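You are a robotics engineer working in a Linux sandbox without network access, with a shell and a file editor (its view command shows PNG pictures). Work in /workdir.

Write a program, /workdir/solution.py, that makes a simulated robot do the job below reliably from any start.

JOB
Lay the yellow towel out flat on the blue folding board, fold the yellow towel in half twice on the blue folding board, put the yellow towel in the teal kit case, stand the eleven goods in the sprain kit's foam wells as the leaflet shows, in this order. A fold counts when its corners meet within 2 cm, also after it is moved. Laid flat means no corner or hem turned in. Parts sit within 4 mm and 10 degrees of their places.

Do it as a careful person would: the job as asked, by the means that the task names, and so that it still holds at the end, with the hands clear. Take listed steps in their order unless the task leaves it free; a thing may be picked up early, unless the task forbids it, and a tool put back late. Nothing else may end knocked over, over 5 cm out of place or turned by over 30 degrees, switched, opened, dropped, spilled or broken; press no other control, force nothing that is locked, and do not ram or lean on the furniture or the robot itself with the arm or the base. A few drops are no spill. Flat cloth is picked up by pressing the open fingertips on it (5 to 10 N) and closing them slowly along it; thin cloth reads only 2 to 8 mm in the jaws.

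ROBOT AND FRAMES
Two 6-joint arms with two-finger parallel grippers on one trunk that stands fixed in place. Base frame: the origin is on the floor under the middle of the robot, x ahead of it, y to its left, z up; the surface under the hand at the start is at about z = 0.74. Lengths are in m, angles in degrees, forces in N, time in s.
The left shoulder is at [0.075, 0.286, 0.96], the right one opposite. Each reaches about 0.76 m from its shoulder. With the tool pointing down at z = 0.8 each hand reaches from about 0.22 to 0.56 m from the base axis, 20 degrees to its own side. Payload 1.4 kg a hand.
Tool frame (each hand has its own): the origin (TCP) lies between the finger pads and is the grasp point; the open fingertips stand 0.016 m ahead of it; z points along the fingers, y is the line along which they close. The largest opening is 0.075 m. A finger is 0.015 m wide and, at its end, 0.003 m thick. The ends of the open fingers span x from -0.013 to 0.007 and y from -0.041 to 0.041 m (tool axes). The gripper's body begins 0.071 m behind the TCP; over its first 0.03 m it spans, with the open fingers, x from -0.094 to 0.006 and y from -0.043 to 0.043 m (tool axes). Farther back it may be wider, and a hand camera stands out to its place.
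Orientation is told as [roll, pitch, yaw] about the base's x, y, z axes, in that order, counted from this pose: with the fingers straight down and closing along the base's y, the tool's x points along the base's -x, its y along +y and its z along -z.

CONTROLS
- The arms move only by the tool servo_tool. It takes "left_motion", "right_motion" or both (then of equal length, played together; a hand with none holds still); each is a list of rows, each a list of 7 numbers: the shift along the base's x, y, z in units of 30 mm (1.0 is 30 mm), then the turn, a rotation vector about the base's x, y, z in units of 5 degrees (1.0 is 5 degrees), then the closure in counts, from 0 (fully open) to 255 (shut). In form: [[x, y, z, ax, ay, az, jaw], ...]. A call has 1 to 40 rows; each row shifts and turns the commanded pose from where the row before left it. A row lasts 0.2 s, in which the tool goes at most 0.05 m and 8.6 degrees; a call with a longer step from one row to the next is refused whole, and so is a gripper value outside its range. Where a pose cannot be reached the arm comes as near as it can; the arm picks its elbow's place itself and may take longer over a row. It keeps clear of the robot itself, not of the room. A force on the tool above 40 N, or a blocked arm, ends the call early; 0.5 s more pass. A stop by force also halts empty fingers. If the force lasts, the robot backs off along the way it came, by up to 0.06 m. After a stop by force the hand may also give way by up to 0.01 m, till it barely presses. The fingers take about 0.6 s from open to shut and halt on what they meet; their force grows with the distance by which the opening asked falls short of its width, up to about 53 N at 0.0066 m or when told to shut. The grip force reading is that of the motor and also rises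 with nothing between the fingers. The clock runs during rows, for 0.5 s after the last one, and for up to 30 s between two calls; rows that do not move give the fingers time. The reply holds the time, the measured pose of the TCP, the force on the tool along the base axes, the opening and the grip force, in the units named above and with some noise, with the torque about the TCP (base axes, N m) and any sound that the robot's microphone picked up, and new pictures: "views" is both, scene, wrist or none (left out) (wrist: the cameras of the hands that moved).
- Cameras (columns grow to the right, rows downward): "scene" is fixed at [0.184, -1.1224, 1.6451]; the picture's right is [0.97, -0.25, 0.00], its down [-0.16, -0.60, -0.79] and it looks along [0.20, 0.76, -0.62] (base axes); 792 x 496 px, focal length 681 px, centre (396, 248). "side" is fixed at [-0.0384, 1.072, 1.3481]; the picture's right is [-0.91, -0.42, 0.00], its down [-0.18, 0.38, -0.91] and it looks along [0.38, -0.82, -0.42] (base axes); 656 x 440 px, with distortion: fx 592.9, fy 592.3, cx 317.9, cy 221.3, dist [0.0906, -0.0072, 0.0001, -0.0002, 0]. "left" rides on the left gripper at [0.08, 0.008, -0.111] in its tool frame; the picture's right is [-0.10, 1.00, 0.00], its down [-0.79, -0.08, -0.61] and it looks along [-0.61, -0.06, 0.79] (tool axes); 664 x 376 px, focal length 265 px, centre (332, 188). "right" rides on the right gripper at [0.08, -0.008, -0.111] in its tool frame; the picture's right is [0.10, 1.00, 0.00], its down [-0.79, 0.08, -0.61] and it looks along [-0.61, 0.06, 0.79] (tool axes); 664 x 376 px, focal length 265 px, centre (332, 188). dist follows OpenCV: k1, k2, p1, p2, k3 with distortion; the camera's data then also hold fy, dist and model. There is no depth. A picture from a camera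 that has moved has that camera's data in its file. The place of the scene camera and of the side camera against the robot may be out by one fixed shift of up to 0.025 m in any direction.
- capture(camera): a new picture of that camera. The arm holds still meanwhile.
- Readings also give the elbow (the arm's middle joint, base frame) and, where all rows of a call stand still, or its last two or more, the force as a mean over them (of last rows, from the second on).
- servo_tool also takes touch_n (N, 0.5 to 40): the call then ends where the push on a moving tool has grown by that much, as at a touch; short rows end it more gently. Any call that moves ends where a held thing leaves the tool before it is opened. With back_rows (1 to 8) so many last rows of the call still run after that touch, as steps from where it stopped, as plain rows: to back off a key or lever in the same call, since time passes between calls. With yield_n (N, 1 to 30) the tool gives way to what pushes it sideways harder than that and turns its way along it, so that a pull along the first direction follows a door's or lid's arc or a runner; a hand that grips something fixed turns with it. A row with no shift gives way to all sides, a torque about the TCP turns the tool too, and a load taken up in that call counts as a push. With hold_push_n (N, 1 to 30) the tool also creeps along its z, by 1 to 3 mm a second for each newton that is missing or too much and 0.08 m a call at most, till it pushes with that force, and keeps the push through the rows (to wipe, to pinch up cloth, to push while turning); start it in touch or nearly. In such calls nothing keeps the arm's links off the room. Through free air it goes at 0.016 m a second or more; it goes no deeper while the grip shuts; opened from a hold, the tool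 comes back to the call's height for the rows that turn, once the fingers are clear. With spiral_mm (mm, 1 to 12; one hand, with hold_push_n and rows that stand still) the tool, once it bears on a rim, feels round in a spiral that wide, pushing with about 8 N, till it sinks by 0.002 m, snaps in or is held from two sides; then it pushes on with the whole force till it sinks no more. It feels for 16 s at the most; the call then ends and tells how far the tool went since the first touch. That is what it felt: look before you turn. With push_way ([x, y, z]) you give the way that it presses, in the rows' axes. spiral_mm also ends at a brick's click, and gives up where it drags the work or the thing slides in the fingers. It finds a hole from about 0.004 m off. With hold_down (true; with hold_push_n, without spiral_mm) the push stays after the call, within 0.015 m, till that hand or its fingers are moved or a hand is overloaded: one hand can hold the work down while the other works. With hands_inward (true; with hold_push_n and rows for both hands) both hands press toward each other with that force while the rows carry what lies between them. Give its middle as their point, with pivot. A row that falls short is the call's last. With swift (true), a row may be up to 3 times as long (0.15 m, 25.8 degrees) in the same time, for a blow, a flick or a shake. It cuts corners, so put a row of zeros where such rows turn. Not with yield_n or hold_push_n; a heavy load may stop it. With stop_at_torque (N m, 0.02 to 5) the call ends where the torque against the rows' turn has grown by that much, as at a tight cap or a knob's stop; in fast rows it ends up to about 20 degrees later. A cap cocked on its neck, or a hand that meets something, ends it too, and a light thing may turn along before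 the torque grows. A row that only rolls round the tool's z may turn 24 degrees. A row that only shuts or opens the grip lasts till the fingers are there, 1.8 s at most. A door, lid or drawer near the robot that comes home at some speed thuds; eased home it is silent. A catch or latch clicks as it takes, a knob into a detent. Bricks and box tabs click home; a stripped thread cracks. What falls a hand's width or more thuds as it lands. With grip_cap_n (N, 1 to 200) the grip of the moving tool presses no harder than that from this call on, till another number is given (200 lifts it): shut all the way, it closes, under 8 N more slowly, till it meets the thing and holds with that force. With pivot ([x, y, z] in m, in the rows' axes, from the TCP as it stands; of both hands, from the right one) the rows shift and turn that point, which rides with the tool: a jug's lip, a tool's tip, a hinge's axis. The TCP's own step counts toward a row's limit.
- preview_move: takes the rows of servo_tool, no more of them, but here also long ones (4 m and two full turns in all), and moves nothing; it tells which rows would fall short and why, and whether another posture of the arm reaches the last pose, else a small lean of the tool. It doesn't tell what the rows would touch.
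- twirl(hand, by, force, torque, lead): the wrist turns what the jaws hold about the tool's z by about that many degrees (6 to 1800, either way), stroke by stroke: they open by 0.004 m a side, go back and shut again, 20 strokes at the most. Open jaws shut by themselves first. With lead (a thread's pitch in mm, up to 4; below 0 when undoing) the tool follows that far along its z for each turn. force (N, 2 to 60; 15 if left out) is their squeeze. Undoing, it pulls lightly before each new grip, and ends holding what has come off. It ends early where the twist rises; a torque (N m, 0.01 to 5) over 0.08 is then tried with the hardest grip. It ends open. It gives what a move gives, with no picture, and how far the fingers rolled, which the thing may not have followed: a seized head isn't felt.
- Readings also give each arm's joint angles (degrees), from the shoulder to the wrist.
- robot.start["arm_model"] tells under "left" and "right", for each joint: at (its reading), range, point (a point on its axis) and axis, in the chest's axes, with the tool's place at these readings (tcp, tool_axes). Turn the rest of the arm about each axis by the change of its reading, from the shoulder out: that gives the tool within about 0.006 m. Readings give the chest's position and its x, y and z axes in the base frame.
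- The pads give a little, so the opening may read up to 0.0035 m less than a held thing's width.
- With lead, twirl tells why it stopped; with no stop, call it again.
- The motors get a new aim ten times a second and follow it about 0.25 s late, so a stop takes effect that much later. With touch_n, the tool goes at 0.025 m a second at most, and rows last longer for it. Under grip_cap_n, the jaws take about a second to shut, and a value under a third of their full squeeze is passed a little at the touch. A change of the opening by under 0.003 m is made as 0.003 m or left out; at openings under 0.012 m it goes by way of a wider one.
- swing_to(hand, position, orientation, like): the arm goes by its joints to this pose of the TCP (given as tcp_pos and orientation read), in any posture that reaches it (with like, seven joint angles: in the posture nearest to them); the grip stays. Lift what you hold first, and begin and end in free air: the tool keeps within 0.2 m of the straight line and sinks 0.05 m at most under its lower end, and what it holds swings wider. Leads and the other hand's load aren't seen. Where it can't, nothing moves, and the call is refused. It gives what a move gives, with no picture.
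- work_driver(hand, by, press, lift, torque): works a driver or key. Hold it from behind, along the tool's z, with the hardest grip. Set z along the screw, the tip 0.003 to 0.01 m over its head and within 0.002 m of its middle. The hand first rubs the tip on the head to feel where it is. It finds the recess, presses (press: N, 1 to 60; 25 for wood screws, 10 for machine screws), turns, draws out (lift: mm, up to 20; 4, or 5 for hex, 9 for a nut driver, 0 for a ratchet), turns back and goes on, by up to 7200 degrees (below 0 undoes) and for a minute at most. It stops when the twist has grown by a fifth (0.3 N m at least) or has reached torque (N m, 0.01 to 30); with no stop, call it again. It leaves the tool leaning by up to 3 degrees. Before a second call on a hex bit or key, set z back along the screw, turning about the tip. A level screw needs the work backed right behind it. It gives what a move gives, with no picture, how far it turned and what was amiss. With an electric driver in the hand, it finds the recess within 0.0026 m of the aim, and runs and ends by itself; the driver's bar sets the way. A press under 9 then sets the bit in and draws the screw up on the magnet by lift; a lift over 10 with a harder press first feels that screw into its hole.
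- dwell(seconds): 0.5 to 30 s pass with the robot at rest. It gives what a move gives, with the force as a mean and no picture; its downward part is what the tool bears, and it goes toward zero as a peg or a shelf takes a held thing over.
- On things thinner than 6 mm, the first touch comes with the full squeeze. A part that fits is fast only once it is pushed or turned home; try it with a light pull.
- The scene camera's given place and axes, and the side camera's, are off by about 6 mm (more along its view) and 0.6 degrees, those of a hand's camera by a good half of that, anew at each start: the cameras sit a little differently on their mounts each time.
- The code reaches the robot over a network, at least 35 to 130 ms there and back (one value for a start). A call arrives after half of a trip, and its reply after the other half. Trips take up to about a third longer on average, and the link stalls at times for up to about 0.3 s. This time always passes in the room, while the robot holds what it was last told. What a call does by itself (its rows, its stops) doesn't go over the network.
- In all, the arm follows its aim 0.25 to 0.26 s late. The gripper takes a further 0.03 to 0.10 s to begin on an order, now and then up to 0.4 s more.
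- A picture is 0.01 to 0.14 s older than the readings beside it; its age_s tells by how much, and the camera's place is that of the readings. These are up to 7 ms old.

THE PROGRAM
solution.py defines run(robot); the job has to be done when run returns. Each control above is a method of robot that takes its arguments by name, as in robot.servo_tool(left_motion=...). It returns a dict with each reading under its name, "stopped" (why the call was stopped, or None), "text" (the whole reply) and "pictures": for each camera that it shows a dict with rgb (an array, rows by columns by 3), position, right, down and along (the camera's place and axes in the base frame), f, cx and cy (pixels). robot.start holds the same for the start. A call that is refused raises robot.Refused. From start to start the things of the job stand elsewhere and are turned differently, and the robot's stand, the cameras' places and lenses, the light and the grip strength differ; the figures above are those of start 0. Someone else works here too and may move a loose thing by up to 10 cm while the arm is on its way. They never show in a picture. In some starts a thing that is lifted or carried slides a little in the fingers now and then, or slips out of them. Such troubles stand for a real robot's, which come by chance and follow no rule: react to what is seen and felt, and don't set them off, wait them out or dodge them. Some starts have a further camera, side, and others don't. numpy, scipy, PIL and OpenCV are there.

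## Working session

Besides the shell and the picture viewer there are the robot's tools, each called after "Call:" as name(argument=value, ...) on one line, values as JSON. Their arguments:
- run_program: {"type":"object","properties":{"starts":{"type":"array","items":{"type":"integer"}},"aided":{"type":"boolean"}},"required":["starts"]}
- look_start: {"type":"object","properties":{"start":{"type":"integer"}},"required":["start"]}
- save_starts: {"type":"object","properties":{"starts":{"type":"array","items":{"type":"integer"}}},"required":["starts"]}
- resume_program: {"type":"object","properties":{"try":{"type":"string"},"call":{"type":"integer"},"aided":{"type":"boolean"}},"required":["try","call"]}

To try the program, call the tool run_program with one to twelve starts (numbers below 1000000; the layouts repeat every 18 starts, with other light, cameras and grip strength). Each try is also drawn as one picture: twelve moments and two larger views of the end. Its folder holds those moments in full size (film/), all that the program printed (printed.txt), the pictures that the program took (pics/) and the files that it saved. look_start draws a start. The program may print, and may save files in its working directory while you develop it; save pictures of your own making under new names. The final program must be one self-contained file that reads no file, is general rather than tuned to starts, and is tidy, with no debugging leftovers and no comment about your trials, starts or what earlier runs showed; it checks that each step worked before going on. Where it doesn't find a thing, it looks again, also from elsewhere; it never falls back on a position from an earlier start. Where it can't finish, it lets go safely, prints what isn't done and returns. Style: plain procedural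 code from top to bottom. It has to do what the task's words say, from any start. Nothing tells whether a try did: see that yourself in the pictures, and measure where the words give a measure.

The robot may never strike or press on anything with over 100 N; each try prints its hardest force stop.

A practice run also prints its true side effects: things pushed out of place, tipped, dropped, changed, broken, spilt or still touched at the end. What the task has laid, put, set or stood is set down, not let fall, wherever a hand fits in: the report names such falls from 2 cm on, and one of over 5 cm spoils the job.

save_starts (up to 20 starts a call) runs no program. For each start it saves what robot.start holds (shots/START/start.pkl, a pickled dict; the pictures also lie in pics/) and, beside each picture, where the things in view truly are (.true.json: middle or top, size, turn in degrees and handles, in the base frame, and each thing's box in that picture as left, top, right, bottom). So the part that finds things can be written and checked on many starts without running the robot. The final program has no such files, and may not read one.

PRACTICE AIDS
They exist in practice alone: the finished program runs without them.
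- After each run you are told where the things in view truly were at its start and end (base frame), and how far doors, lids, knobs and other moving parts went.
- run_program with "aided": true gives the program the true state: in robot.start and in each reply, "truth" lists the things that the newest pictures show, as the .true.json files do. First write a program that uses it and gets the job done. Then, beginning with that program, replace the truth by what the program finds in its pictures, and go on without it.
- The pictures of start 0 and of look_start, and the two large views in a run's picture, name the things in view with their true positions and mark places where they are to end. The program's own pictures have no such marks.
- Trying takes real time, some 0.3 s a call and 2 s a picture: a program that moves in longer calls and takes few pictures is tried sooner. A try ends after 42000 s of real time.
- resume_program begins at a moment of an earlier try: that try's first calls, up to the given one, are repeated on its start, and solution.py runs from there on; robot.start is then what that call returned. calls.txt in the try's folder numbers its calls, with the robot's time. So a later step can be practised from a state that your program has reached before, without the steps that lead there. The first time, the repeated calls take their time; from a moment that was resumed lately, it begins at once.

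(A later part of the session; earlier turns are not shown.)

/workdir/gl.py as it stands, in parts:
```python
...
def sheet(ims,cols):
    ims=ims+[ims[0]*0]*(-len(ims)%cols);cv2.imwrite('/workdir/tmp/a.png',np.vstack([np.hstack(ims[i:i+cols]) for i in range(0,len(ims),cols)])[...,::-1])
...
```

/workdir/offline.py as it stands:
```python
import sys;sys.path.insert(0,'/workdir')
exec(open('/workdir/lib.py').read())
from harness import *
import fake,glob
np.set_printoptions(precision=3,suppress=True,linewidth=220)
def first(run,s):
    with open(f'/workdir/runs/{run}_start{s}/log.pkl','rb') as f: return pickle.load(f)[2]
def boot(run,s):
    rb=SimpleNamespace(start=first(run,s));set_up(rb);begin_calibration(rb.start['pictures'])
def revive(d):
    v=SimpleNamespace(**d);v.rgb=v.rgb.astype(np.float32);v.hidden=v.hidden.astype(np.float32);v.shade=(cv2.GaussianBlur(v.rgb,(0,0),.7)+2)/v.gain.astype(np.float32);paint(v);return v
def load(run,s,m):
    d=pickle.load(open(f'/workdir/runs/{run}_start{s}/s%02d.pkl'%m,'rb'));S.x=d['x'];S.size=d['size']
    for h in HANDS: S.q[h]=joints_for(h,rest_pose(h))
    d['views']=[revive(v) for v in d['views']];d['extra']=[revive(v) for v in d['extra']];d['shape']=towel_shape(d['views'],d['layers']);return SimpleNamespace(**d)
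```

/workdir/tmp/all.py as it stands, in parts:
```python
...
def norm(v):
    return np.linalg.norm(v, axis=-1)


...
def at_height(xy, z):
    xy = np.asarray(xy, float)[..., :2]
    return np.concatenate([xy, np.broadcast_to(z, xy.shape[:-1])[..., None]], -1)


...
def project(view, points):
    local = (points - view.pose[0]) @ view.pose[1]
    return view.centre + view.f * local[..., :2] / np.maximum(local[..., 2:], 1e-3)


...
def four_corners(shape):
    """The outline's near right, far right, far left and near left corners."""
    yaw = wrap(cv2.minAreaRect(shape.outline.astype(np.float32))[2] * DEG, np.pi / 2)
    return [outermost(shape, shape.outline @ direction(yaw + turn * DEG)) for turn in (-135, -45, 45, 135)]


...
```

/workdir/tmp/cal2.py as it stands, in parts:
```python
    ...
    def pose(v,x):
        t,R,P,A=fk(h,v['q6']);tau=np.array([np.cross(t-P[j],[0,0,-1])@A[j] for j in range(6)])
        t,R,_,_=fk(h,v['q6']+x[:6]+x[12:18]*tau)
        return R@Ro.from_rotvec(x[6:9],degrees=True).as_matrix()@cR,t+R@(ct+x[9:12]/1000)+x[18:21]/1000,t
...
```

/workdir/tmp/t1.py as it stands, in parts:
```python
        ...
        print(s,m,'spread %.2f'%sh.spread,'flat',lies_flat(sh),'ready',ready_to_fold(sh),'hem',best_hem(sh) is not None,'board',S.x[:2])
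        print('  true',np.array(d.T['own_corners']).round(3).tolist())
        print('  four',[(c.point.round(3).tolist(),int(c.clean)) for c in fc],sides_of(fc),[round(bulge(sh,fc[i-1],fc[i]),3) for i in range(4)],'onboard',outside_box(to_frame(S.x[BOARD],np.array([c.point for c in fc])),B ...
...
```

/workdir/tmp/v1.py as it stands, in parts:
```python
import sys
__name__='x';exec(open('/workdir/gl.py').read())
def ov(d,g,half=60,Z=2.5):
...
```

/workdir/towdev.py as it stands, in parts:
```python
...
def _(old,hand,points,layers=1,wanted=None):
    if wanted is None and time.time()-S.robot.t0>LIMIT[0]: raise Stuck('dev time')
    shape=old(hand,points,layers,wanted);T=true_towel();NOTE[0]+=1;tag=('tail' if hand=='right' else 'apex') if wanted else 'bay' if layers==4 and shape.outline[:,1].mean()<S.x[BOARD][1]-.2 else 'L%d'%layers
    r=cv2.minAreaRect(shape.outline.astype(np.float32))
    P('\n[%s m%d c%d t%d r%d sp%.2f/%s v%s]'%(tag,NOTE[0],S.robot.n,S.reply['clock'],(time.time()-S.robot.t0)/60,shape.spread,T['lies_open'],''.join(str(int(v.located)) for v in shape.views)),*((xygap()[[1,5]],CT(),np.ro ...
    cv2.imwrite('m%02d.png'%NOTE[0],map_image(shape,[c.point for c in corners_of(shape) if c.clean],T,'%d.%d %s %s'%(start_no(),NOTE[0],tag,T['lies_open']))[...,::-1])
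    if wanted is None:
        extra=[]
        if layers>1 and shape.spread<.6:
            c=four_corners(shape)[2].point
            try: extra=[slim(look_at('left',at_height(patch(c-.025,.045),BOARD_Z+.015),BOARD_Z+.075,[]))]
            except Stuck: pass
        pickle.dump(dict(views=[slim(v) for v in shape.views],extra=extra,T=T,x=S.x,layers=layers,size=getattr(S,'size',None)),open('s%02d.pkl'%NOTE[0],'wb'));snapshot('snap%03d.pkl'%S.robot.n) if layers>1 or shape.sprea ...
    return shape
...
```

```bash
cd /workdir; for s in 11 12 14 15 16 17 2; do echo "== $s"; uniq runs/021_start$s/dev.txt | tr '\n' ' ' | sed 's/\[\(L[124]\|bay\|tail\|apex\)/\n[\1/g; s/array//g; s/  */ /g; s/, /,/g; s/\. / /g; s/\.,/,/g; s/\.\]/]/g' | cut -c1-520 | tail -n 9; done
```

```text
== 11
 
[L1 m1 c7 t12 r0 sp0.39/0.41 v111] close l 7.5 t7 held l 4.6 d[54 61] 
[tail m2 c20 t46 r8 sp0.46/0.53 v11] close r 6.6 t37 held r 3.6 d[19 74] MISSED the arm was stopped ["out of reach,approached as far as the arm can: row 38 (row 38: the arm would meet the robot's body; short by 0.004 m and 0.0 degrees)"] [0.0046,0.0036] 
[L1 m3 c37 t91 r15 sp0.69/0.69 v111] close r 7.0 t9 l 0.0 t6 close l 0.0 t6 MISSED the fingers closed on nothing [] [0.0,0.0069] 
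[L1 m4 c58 t144 r22 sp0.70/0.7 v11] close r 7.2 t9 l 6.7 t6 held r 6.0 d[ 18 225] l 3.3 d[ 16 132] 
[L1 m5 c76 t197 r29 sp0.99/1.0 v11] snapshot 76 close r 5.4 t9 l 5.3 t8 held r 5.3 d[ 16 249] l 5.3 d[ 14 252] flip 1 [('r',([241,129]),([32,9]),([531,120])),('l',([245,400]),([ 25,-18]),([533,392]))] end [('r',([491,138,758]),([523,118])),('l',([496,378,759]),([521,395]))] [[488,128,12],[523,116,3],[522,392,3],[495,393,15]] 
[L2 m6 c97 t244 r34 sp0.50/0.5 v11] [ 7 277] [[517,122,23],[521,116,3],[523,392,3],[524,393,24]] [0.279 0.148] snapshot 99 close l 7.2 t10 held l 6.5 d[61 61] flip 2 [('l',([517,119]),([-55,56]),([527,398]))] end [('l',([479,328,767]),([536,381]))] [[537,309,32],[533,303,26],[536,379,3],[537,380,21]] 
[L4 m7 c118 t281 r40 sp0.25/0.27 v11] [ 5 15] [[542,380,18],[542,365,26],[537,373,3],[541,375,11]] [0.14 0.151] snapshot 120 close l 14.3 t14 held l 12.2 d[29 33] 
[bay m8 c139 t330 r49 sp0.23/0.25 v11] [ 5 18] [[324,58,15],[329,41,36],[324,40,1],[322,54,9]] [0.146 0.139] snapshot 141 DONE 
== 12
 
[L1 m1 c5 t9 r0 sp0.33/0.34 v11] close l 6.6 t7 held l 6.6 d[26 54] 
[tail m2 c20 t50 r10 sp0.49/0.47 v111] close r 5.5 t35 held r 5.1 d[13 55] 
[apex m3 c32 t84 r18 sp0.30/0.37 v1] close l 4.3 t8 held l 3.9 d[15 91] 
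[L1 m4 c50 t133 r25 sp0.83/0.83 v111] close r 3.9 t9 l 3.1 t9 held r 3.9 d[ 17 200] l 2.7 d[ 22 250] 
[L1 m5 c67 t183 r30 sp1.00/0.98 v11] snapshot 67 close r 3.9 t9 l 3.9 t9 held r 3.9 d[ 14 241] l 3.5 d[ 14 251] flip 1 [('r',([259,67]),([30,13]),([534,71])),('l',([255,365]),([ 29,-15]),([531,358]))] end [('r',([491,86,763]),([521,63])),('l',([495,350,760]),([522,362]))] [[499,363,13],[488,76,18],[519,61,5],[529,359,3]] 
[L2 m6 c88 t236 r37 sp0.51/0.52 v11] [ 8 302] [[528,363,17],[521,69,17],[519,61,3],[530,359,3]] [0.301 0.139] snapshot 90 close l 7.0 t10 held l 7.0 d[58 59] flip 2 [('l',([520,65]),([-58,56]),([526,365]))] end [('l',([469,296,769]),([530,350]))] [[530,350,15],[522,265,40],[520,262,27],[531,345,3]] 
[L4 m7 c107 t269 r42 sp0.25/0.27 v11] [ 5 15] [[533,342,9],[538,344,14],[535,329,23],[533,338,3]] [0.15 0.138] snapshot 109 close l 12.9 t13 held l 12.1 d[37 38] 
[bay m8 c126 t315 r50 sp0.23/0.26 v1] [ 8 16] [[411,2,4],[417,2,9],[419,-12,21],[413,-7,1]] [0.138 0.149] snapshot 128 DONE 
== 14
[L1 m1 c4 t7 r0 sp0.47/0.47 v11] close l 2.2 t10 held l 2.2 d[ 63 107] 
[tail m2 c17 t37 r7 sp0.52/0.46 v11] close r 3.0 t30 held r 2.4 d[16 33] 
[apex m3 c28 t61 r12 sp0.42/0.46 v1] close l 8.8 t23 held l 8.2 d[64 69] 
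[L1 m4 c48 t108 r18 sp0.69/0.68 v111] close r 2.6 t50 l 4.0 t28 held r 2.6 d[ 7 151] l 4.0 d[ 13 110] 
[L1 m5 c68 t163 r25 sp0.91/0.9 v11] close r 3.6 t9 l 4.0 t9 held r 3.6 d[ 6 215] l 3.8 d[ 13 246] 
[L1 m6 c86 t208 r30 sp1.01/0.99 v11] snapshot 86 close r 3.8 t9 l 5.2 t9 held r 3.6 d[ 15 235] l 5.0 d[ 17 242] flip 1 [('r',([278,118]),([31,11]),([551,118])),('l',([281,412]),([ 26,-19]),([556,412]))] end [('r',([509,144,761]),([541,126])),('l',([518,395,759]),([543,410]))] [[507,133,14],[518,411,13],[540,410,13],[541,118,12]] 
[L2 m7 c107 t265 r37 sp0.51/0.52 v11] [ 13 298] [[548,125,19],[541,413,20],[541,411,8],[539,115,6]] [0.141 0.303] snapshot 109 close l 7.0 t10 held l 6.8 d[47 57] flip 2 [('l',([549,121]),([-60,49]),([543,414]))] end [('l',([490,350,768]),([549,401]))] [[548,336,36],[544,400,17],[543,398,6],[532,328,26]] 
[L4 m8 c127 t296 r42 sp0.26/0.27 v11] [ 4 14] [[551,398,18],[546,390,9],[543,387,3],[541,388,21]] [0.154 0.141] snapshot 129 close l 14.2 t13 held l 13.4 d[32 35] 
[bay m9 c148 t340 r49 sp0.23/0.25 v11] [ 5 15] [[465,46,9],[460,39,5],[460,34,1],[461,32,19]] [0.136 0.154] snapshot 150 DONE 
== 15
[L1 m1 c4 t6 r0 sp0.36/0.36 v11] close l 4.1 t7 held l 4.1 d[51 97] 
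[tail m2 c25 t50 r9 sp0.61/0.59 v111101] close r 4.9 t37 held r 4.9 d[ 16 129] 
[apex m3 c39 t86 r15 sp0.78/0.82 v11] close l 5.2 t20 held l 4.9 d[ 10 223] 
[L1 m4 c57 t134 r22 sp0.96/0.94 v11] snapshot 57 close r 2.6 t42 l 3.8 t30 held r 2.3 d[ 12 198] l 3.8 d[ 11 243] 
[L1 m5 c75 t183 r27 sp1.01/1.0 v11] snapshot 75 close r 4.1 t9 l 2.9 t9 held r 3.8 d[ 14 240] l 2.9 d[ 22 243] flip 1 [('r',([253,116]),([31,10]),([529,120])),('l',([260,411]),([ 24,-23]),([529,414]))] end [('r',([484,133,760]),([514,117])),('l',([497,391,760]),([521,409]))] [[510,111,3],[522,406,3],[496,408,25],[486,120,12]] 
[L2 m6 c97 t231 r32 sp0.50/0.51 v11] [ 10 295] [[517,113,3],[525,405,3],[519,408,21],[522,122,21]] [0.141 0.302] snapshot 99 close l 8.1 t12 held l 7.8 d[48 52] flip 2 [('l',([526,122]),([-59,47]),([522,414]))] end [('l',([467,350,767]),([525,400]))] [[507,318,25],[532,392,3],[529,395,16],[515,322,36]] 
[L4 m7 c118 t272 r39 sp0.25/0.27 v00] [14 18] [[515,388,25],[532,386,3],[529,389,11],[524,402,16]] [0.142 0.155] snapshot 120 close l 14.2 t13 held l 9.6 d[33 36] MISSED the fingers did not take all layers [] [0.049,0.0751] 
[L4 m8 c134 t306 r43 sp0.25/0.27 v1] [ 9 17] [[525,379,28],[533,376,3],[534,381,13],[529,393,10]] [0.152 0.144] snapshot 136 close l 14.2 t14 held l 13.3 d[37 39] 
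[bay m9 c153 t353 r52 sp0.23/0.26 v1] [ 6 16] [[365,44,23],[369,47,1],[368,55,6],[364,60,9]] [0.135 0.15 ] snapshot 155 DONE 
== 16
[L1 m1 c5 t9 r0 sp0.40/0.42 v11] close l 3.8 t7 held l 3.8 d[61 63] 
[tail m2 c16 t36 r6 sp0.18/0.57 v1] close r 4.9 t30 held r 4.6 d[ 24 117] 
[apex m3 c30 t70 r13 sp0.53/0.59 v11] close l 4.9 t6 held l 4.6 d[12 84] 
[L1 m4 c48 t118 r19 sp1.01/1.0 v111] snapshot 48 close r 3.8 t9 l 3.5 t8 held r 3.8 d[ 14 256] l 3.5 d[ 13 256] 
[L1 m5 c65 t168 r25 sp1.02/1.0 v11] snapshot 65 close r 5.3 t9 l 5.6 t8 held r 2.8 d[ 27 248] l 2.4 d[ 23 242] flip 1 [('r',([272,68]),([31,17]),([566,64])),('l',([272,343]),([ 26,-20]),([571,338]))] end [('r',([519,94,759]),([550,72])),('l',([529,322,762]),([553,336]))] [[540,58,11],[505,78,33],[526,339,30],[550,335,7]] 
[L2 m6 c90 t221 r31 sp0.49/0.51 v111] [ 14 276] [[543,60,9],[549,73,16],[553,336,10],[552,334,4]] [0.279 0.149] snapshot 92 close l 7.3 t14 held l 7.3 d[55 60] flip 2 [('l',([544,63]),([-57,53]),([552,338]))] end [('l',([494,275,770]),([555,325]))] [[544,243,29],[553,253,37],[559,325,9],[558,322,4]] 
[L4 m7 c109 t257 r36 sp0.24/0.26 v11] [ 6 13] [[553,316,22],[555,329,20],[559,324,8],[558,322,3]] [0.142 0.145] snapshot 111 close l 8.8 t13 held l 8.4 d[32 37] MISSED the fingers did not take all layers [] [0.0479,0.0749] 
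[L4 m8 c127 t298 r41 sp0.24/0.26 v11] [ 3 18] [[560,309,27],[558,326,15],[560,327,9],[562,325,3]] [0.136 0.15 ] snapshot 129 close l 12.9 t13 held l 12.9 d[45 47] 
[bay m9 c148 t343 r48 sp0.21/0.23 v11] [ 5 23] [[399,-29,45],[397,-22,14],[397,-27,5],[399,-45,1]] [0.126 0.147] snapshot 150 DONE 
== 17
[L1 m1 c5 t8 r0 sp0.37/0.38 v11] close l 8.5 t7 held l 5.8 d[47 86] 
[tail m2 c26 t52 r10 sp0.46/0.44 v111111] MISSED the towel hangs too short [] [0.0054,0.0751] 
[L1 m3 c37 t71 r12 sp0.47/0.46 v1111] close l 3.7 t7 held l 3.1 d[40 75] 
[tail m4 c54 t112 r18 sp0.39/0.45 v1111] close r 3.7 t37 held r 3.7 d[15 50] 
[apex m5 c65 t138 r22 sp0.50/0.57 v1] close l 3.7 t6 held l 3.7 d[ 19 115] 
[L1 m6 c83 t181 r27 sp0.97/0.96 v111] snapshot 83 close r 5.4 t18 l 6.8 t9 held r 4.8 d[ 19 244] l 2.7 d[ 23 249] flip 1 [('r',([299,148]),([30,18]),([582,164])),('l',([274,420]),([ 28,-17]),([563,428]))] end [('r',([537,221,761]),([570,200])),('l',([522,426,761]),([548,439]))] [[553,435,3],[522,439,33],[533,208,10],[577,161,7]] 
[L2 m7 c104 t232 r34 sp0.50/0.51 v11] [ 55 286] [[555,436,3],[549,448,12],[593,215,13],[574,163,7]] [0.157 0.293] snapshot 106 close l 6.5 t12 held l 6.1 d[60 81] flip 2 [('l',([568,167]),([-60,48]),([549,455]))] end [('l',([496,384,767]),([551,441]))] [[564,424,3],[557,437,10],[572,414,25],[548,349,28]] 
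[L4 m8 c123 t269 r39 sp0.25/0.27 v11] [10 28] [[566,421,3],[559,434,8],[576,412,12],[562,424,20]] [0.145 0.153] snapshot 125 close l 11.6 t18 held l 11.6 d[34 43] 
[bay m9 c144 t315 r45 sp0.22/0.23 v11] [17 27] [[403,43,1],[397,47,1],[421,60,6],[406,69,11]] [0.147 0.139] snapshot 146 DONE 
== 2
[L1 m7 c69 t170 r24 sp0.51/0.52 v11] close l 3.7 t7 held l 3.7 d[105 109] 
[tail m8 c80 t203 r29 sp0.28/0.52 v1] close r 0.0 t47 close r 2.2 t47 MISSED the arm was stopped stopped in row 7 (right hand): the arm was blocked; the commanded pose [] [0.0037,0.0022] 
[L1 m9 c96 t241 r34 sp0.52/0.52 v11] close l 4.0 t7 held l 3.7 d[34 58] 
[tail m10 c112 t278 r41 sp0.41/0.37 v111] MISSED the towel hangs too short [] [0.0037,0.0747] 
[L1 m11 c119 t293 r42 sp0.37/0.37 v11] close l 4.0 t7 held l 4.0 d[ 22 107] 
[tail m12 c141 t339 r53 sp0.39/0.35 v111111] MISSED the towel hangs too short [] [0.0034,0.0747] 
[L1 m13 c148 t354 r54 sp0.37/0.37 v11] close l 7.1 t7 held l 7.1 d[17 72] 
[tail m14 c161 t389 r62 sp0.36/0.45 v11] close r 4.7 t47 held r 4.3 d[ 47 119] 
[apex m15 c172 t419 r68 sp0.40/0.49 v1] close l 4.0 t9 held l 3.7 d[ 13 115] Traceback (most recent call last): File "solution.py",line 7,in run pack_towel();P('DONE') ~~~~~~~~~~^^ File "/workdir/tmp/all.py",line 1532,in pack_towel shape = survey_towel("left",points,layers) File "<string>",line 9,in <lambda> File "<string>",line 14,in _ <run_path>.Stuck: dev time 
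```

```bash
cd /workdir && cat > tmp/w1.py <<'E'
__name__='x';exec(open('/workdir/gl.py').read())
ims=[]
for s,ms in ((11,(7,8)),(12,(7,8)),(14,(8,9)),(15,(8,9)),(16,(8,9)),(17,(8,9))):
    boot('021',s)
    for m in ms:
        d=load('021',s,m);v=(d.extra or d.views)[0];C=np.array(d.T['own_corners']);c=four_corners(d.shape)[2].point
        p=at_height(c-.03,.76);uv=project(v,p);r=.075*v.f/norm(p-v.pose[0])
        im=cv2.resize(cv2.getRectSubPix(v.rgb,(int(2*r),int(2*r)),tuple(uv.tolist())),(330,330),interpolation=cv2.INTER_CUBIC).clip(0,255).astype(np.uint8)
        for k in C: cv2.circle(im,tuple(((project(v,k)-uv)/r*165+165).astype(int).tolist()),2,(255,0,0),-1)
        cv2.putText(im,'%d.%d %s'%(s,m,(v.pose[0]-p).round(2)),(3,12),0,.4,(255,255,255));ims.append(im)
sheet(ims,4)
E
python tmp/w1.py
```

```text
(no output)
```

View /workdir/tmp/a.png

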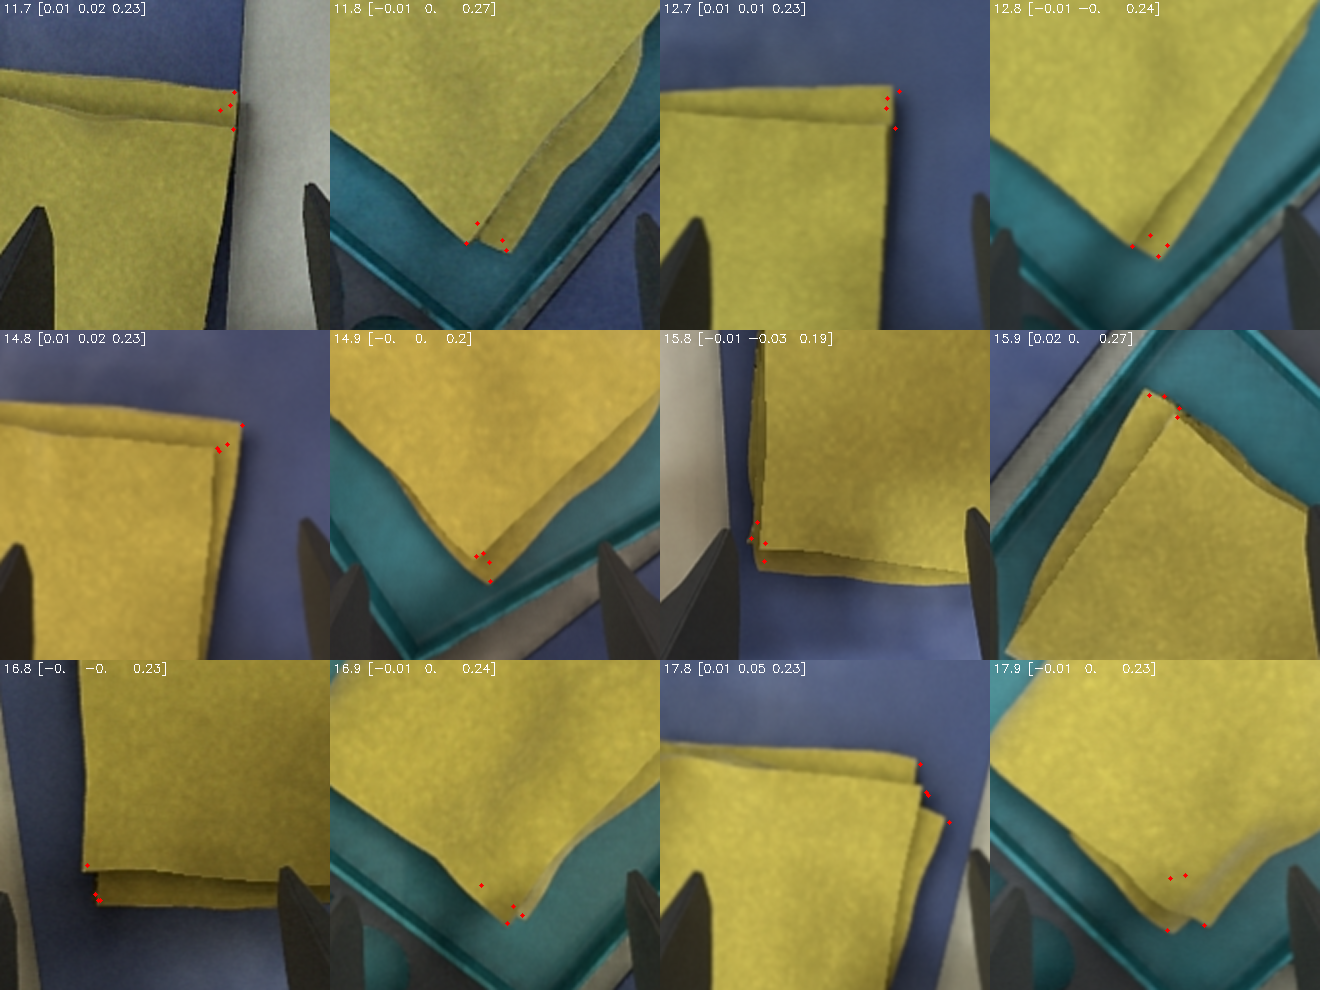

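```bash
cd /workdir && ls -d runs/01[4-9]* runs/020*; for d in runs/014* runs/015*; do echo "== $d"; grep -h "GAPS" $d/dev.txt | cut -c1-260; done; ls tmp/*.py | tr '\n' ' '; ls runs/014*/ | head -30
```

```text
runs/014_start10
runs/015_start10
runs/016_start10
runs/017_start10
runs/018_start10
runs/019_start10
runs/020_start10
== runs/014_start10
GAPS 1 [  8.  10. 288. 291. 291. 294.] xy [  6. 294.] [[556, 174, 16], [556, 465, 13], [551, 462, 5], [554, 171, 9]] rect [0.145 0.299] sides [0.138 0.293 0.138 0.301]
GAPS 2 [ 8. 18. 20. 28. 38. 42.] xy [ 9. 35.] [[561, 182, 12], [549, 182, 25], [539, 207, 31], [557, 177, 7]] rect [0.158 0.139] sides [0.136 0.153 0.14  0.154]
GAPS 3 [23. 26. 27. 29. 36. 47.] xy [22. 45.] [[465, -68, 7], [435, -86, 16], [439, -60, 18], [457, -47, 3]] rect [0.156 0.151] sides [0.121 0.124 0.12  0.144]
== runs/015_start10
GAPS 1 [  8.  10. 288. 291. 291. 294.] xy [  6. 294.] [[556, 174, 16], [556, 465, 13], [551, 462, 5], [554, 171, 9]] rect [0.141 0.296] sides [0.134 0.29  0.136 0.297]
GAPS 2 [  8.  24.  27.  95.  96. 100.] xy [ 23. 100.] [[611, 418, 3], [610, 425, 7], [592, 405, 9], [529, 476, 3]] rect [0.165 0.159] sides [0.158 0.139 0.123 0.156]
GAPS 3 [12. 17. 29. 75. 82. 89.] xy [16. 88.] [[473, 86, 1], [481, 95, 1], [462, 74, 7], [393, 103, 8]] rect [0.149 0.156] sides [0.16  0.141 0.112 0.156]
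tmp/all.py tmp/avoid.py tmp/b1.py tmp/b2.py tmp/b3.py tmp/b4.py tmp/c1.py tmp/cal1.py tmp/cal2.py tmp/cal3.py tmp/cal4.py tmp/cal5.py tmp/cal6.py tmp/cal7.py tmp/col.py tmp/dry.py tmp/dry2.py tmp/dryg.py tmp/dryr.py tmp/exp1.py tmp/exp2.py tmp/exp3.py tmp/f3.py tmp/f4.py tmp/feas.py tmp/fg.py tmp/fr1.py tmp/fr2.py tmp/fr3.py tmp/fr4.py tmp/g1.py tmp/g_goods_v1.py tmp/gooddev_v1.py tmp/h1.py tmp/h2.py tmp/h3.py tmp/h4.py tmp/h5.py tmp/h6.py tmp/hm.py tmp/k1.py tmp/kin0.py tmp/lay.py tmp/mt1.py tmp/mt2.py tmp/ov.py tmp/q.py tmp/r2.py tmp/r3.py tmp/reach1.py tmp/rect.py tmp/replay.py tmp/stats.py tmp/t1.py tmp/t2.py tmp/t3.py tmp/t4.py tmp/t5.py tmp/tips.py tmp/v1.py tmp/v2.py tmp/v3.py tmp/v4.py tmp/v5.py tmp/v6.py tmp/v7.py tmp/v8.py tmp/w1.py calls.txt
dev.txt
film
film.png
log.pkl
m01.png
m02.png
m03.png
m04.png
m05.png
m06.png
m07.png
m08.png
m09.png
m10.png
pics
printed.txt
snap101.pkl
solution.py
```

```bash
cd /workdir; ls; wc -l src/*.py
```

```text
__pycache__
brief.py
calls.py
dev.py
devlib.py
fake.py
gl.py
gooddev.py
harness.py
joints.py
lib.py
maps.py
offline.py
pics
runs
shots
solution.py
src
start0
tb.py
tile.py
tmp
towdev.py
viz.py
   255 src/a_core.py
   452 src/b_sight.py
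   350 src/c_move.py
   124 src/d_cloth_sight.py
   394 src/e_towel.py
   262 src/f_goods_sight.py
   441 src/g_goods.py
  2278 total
```

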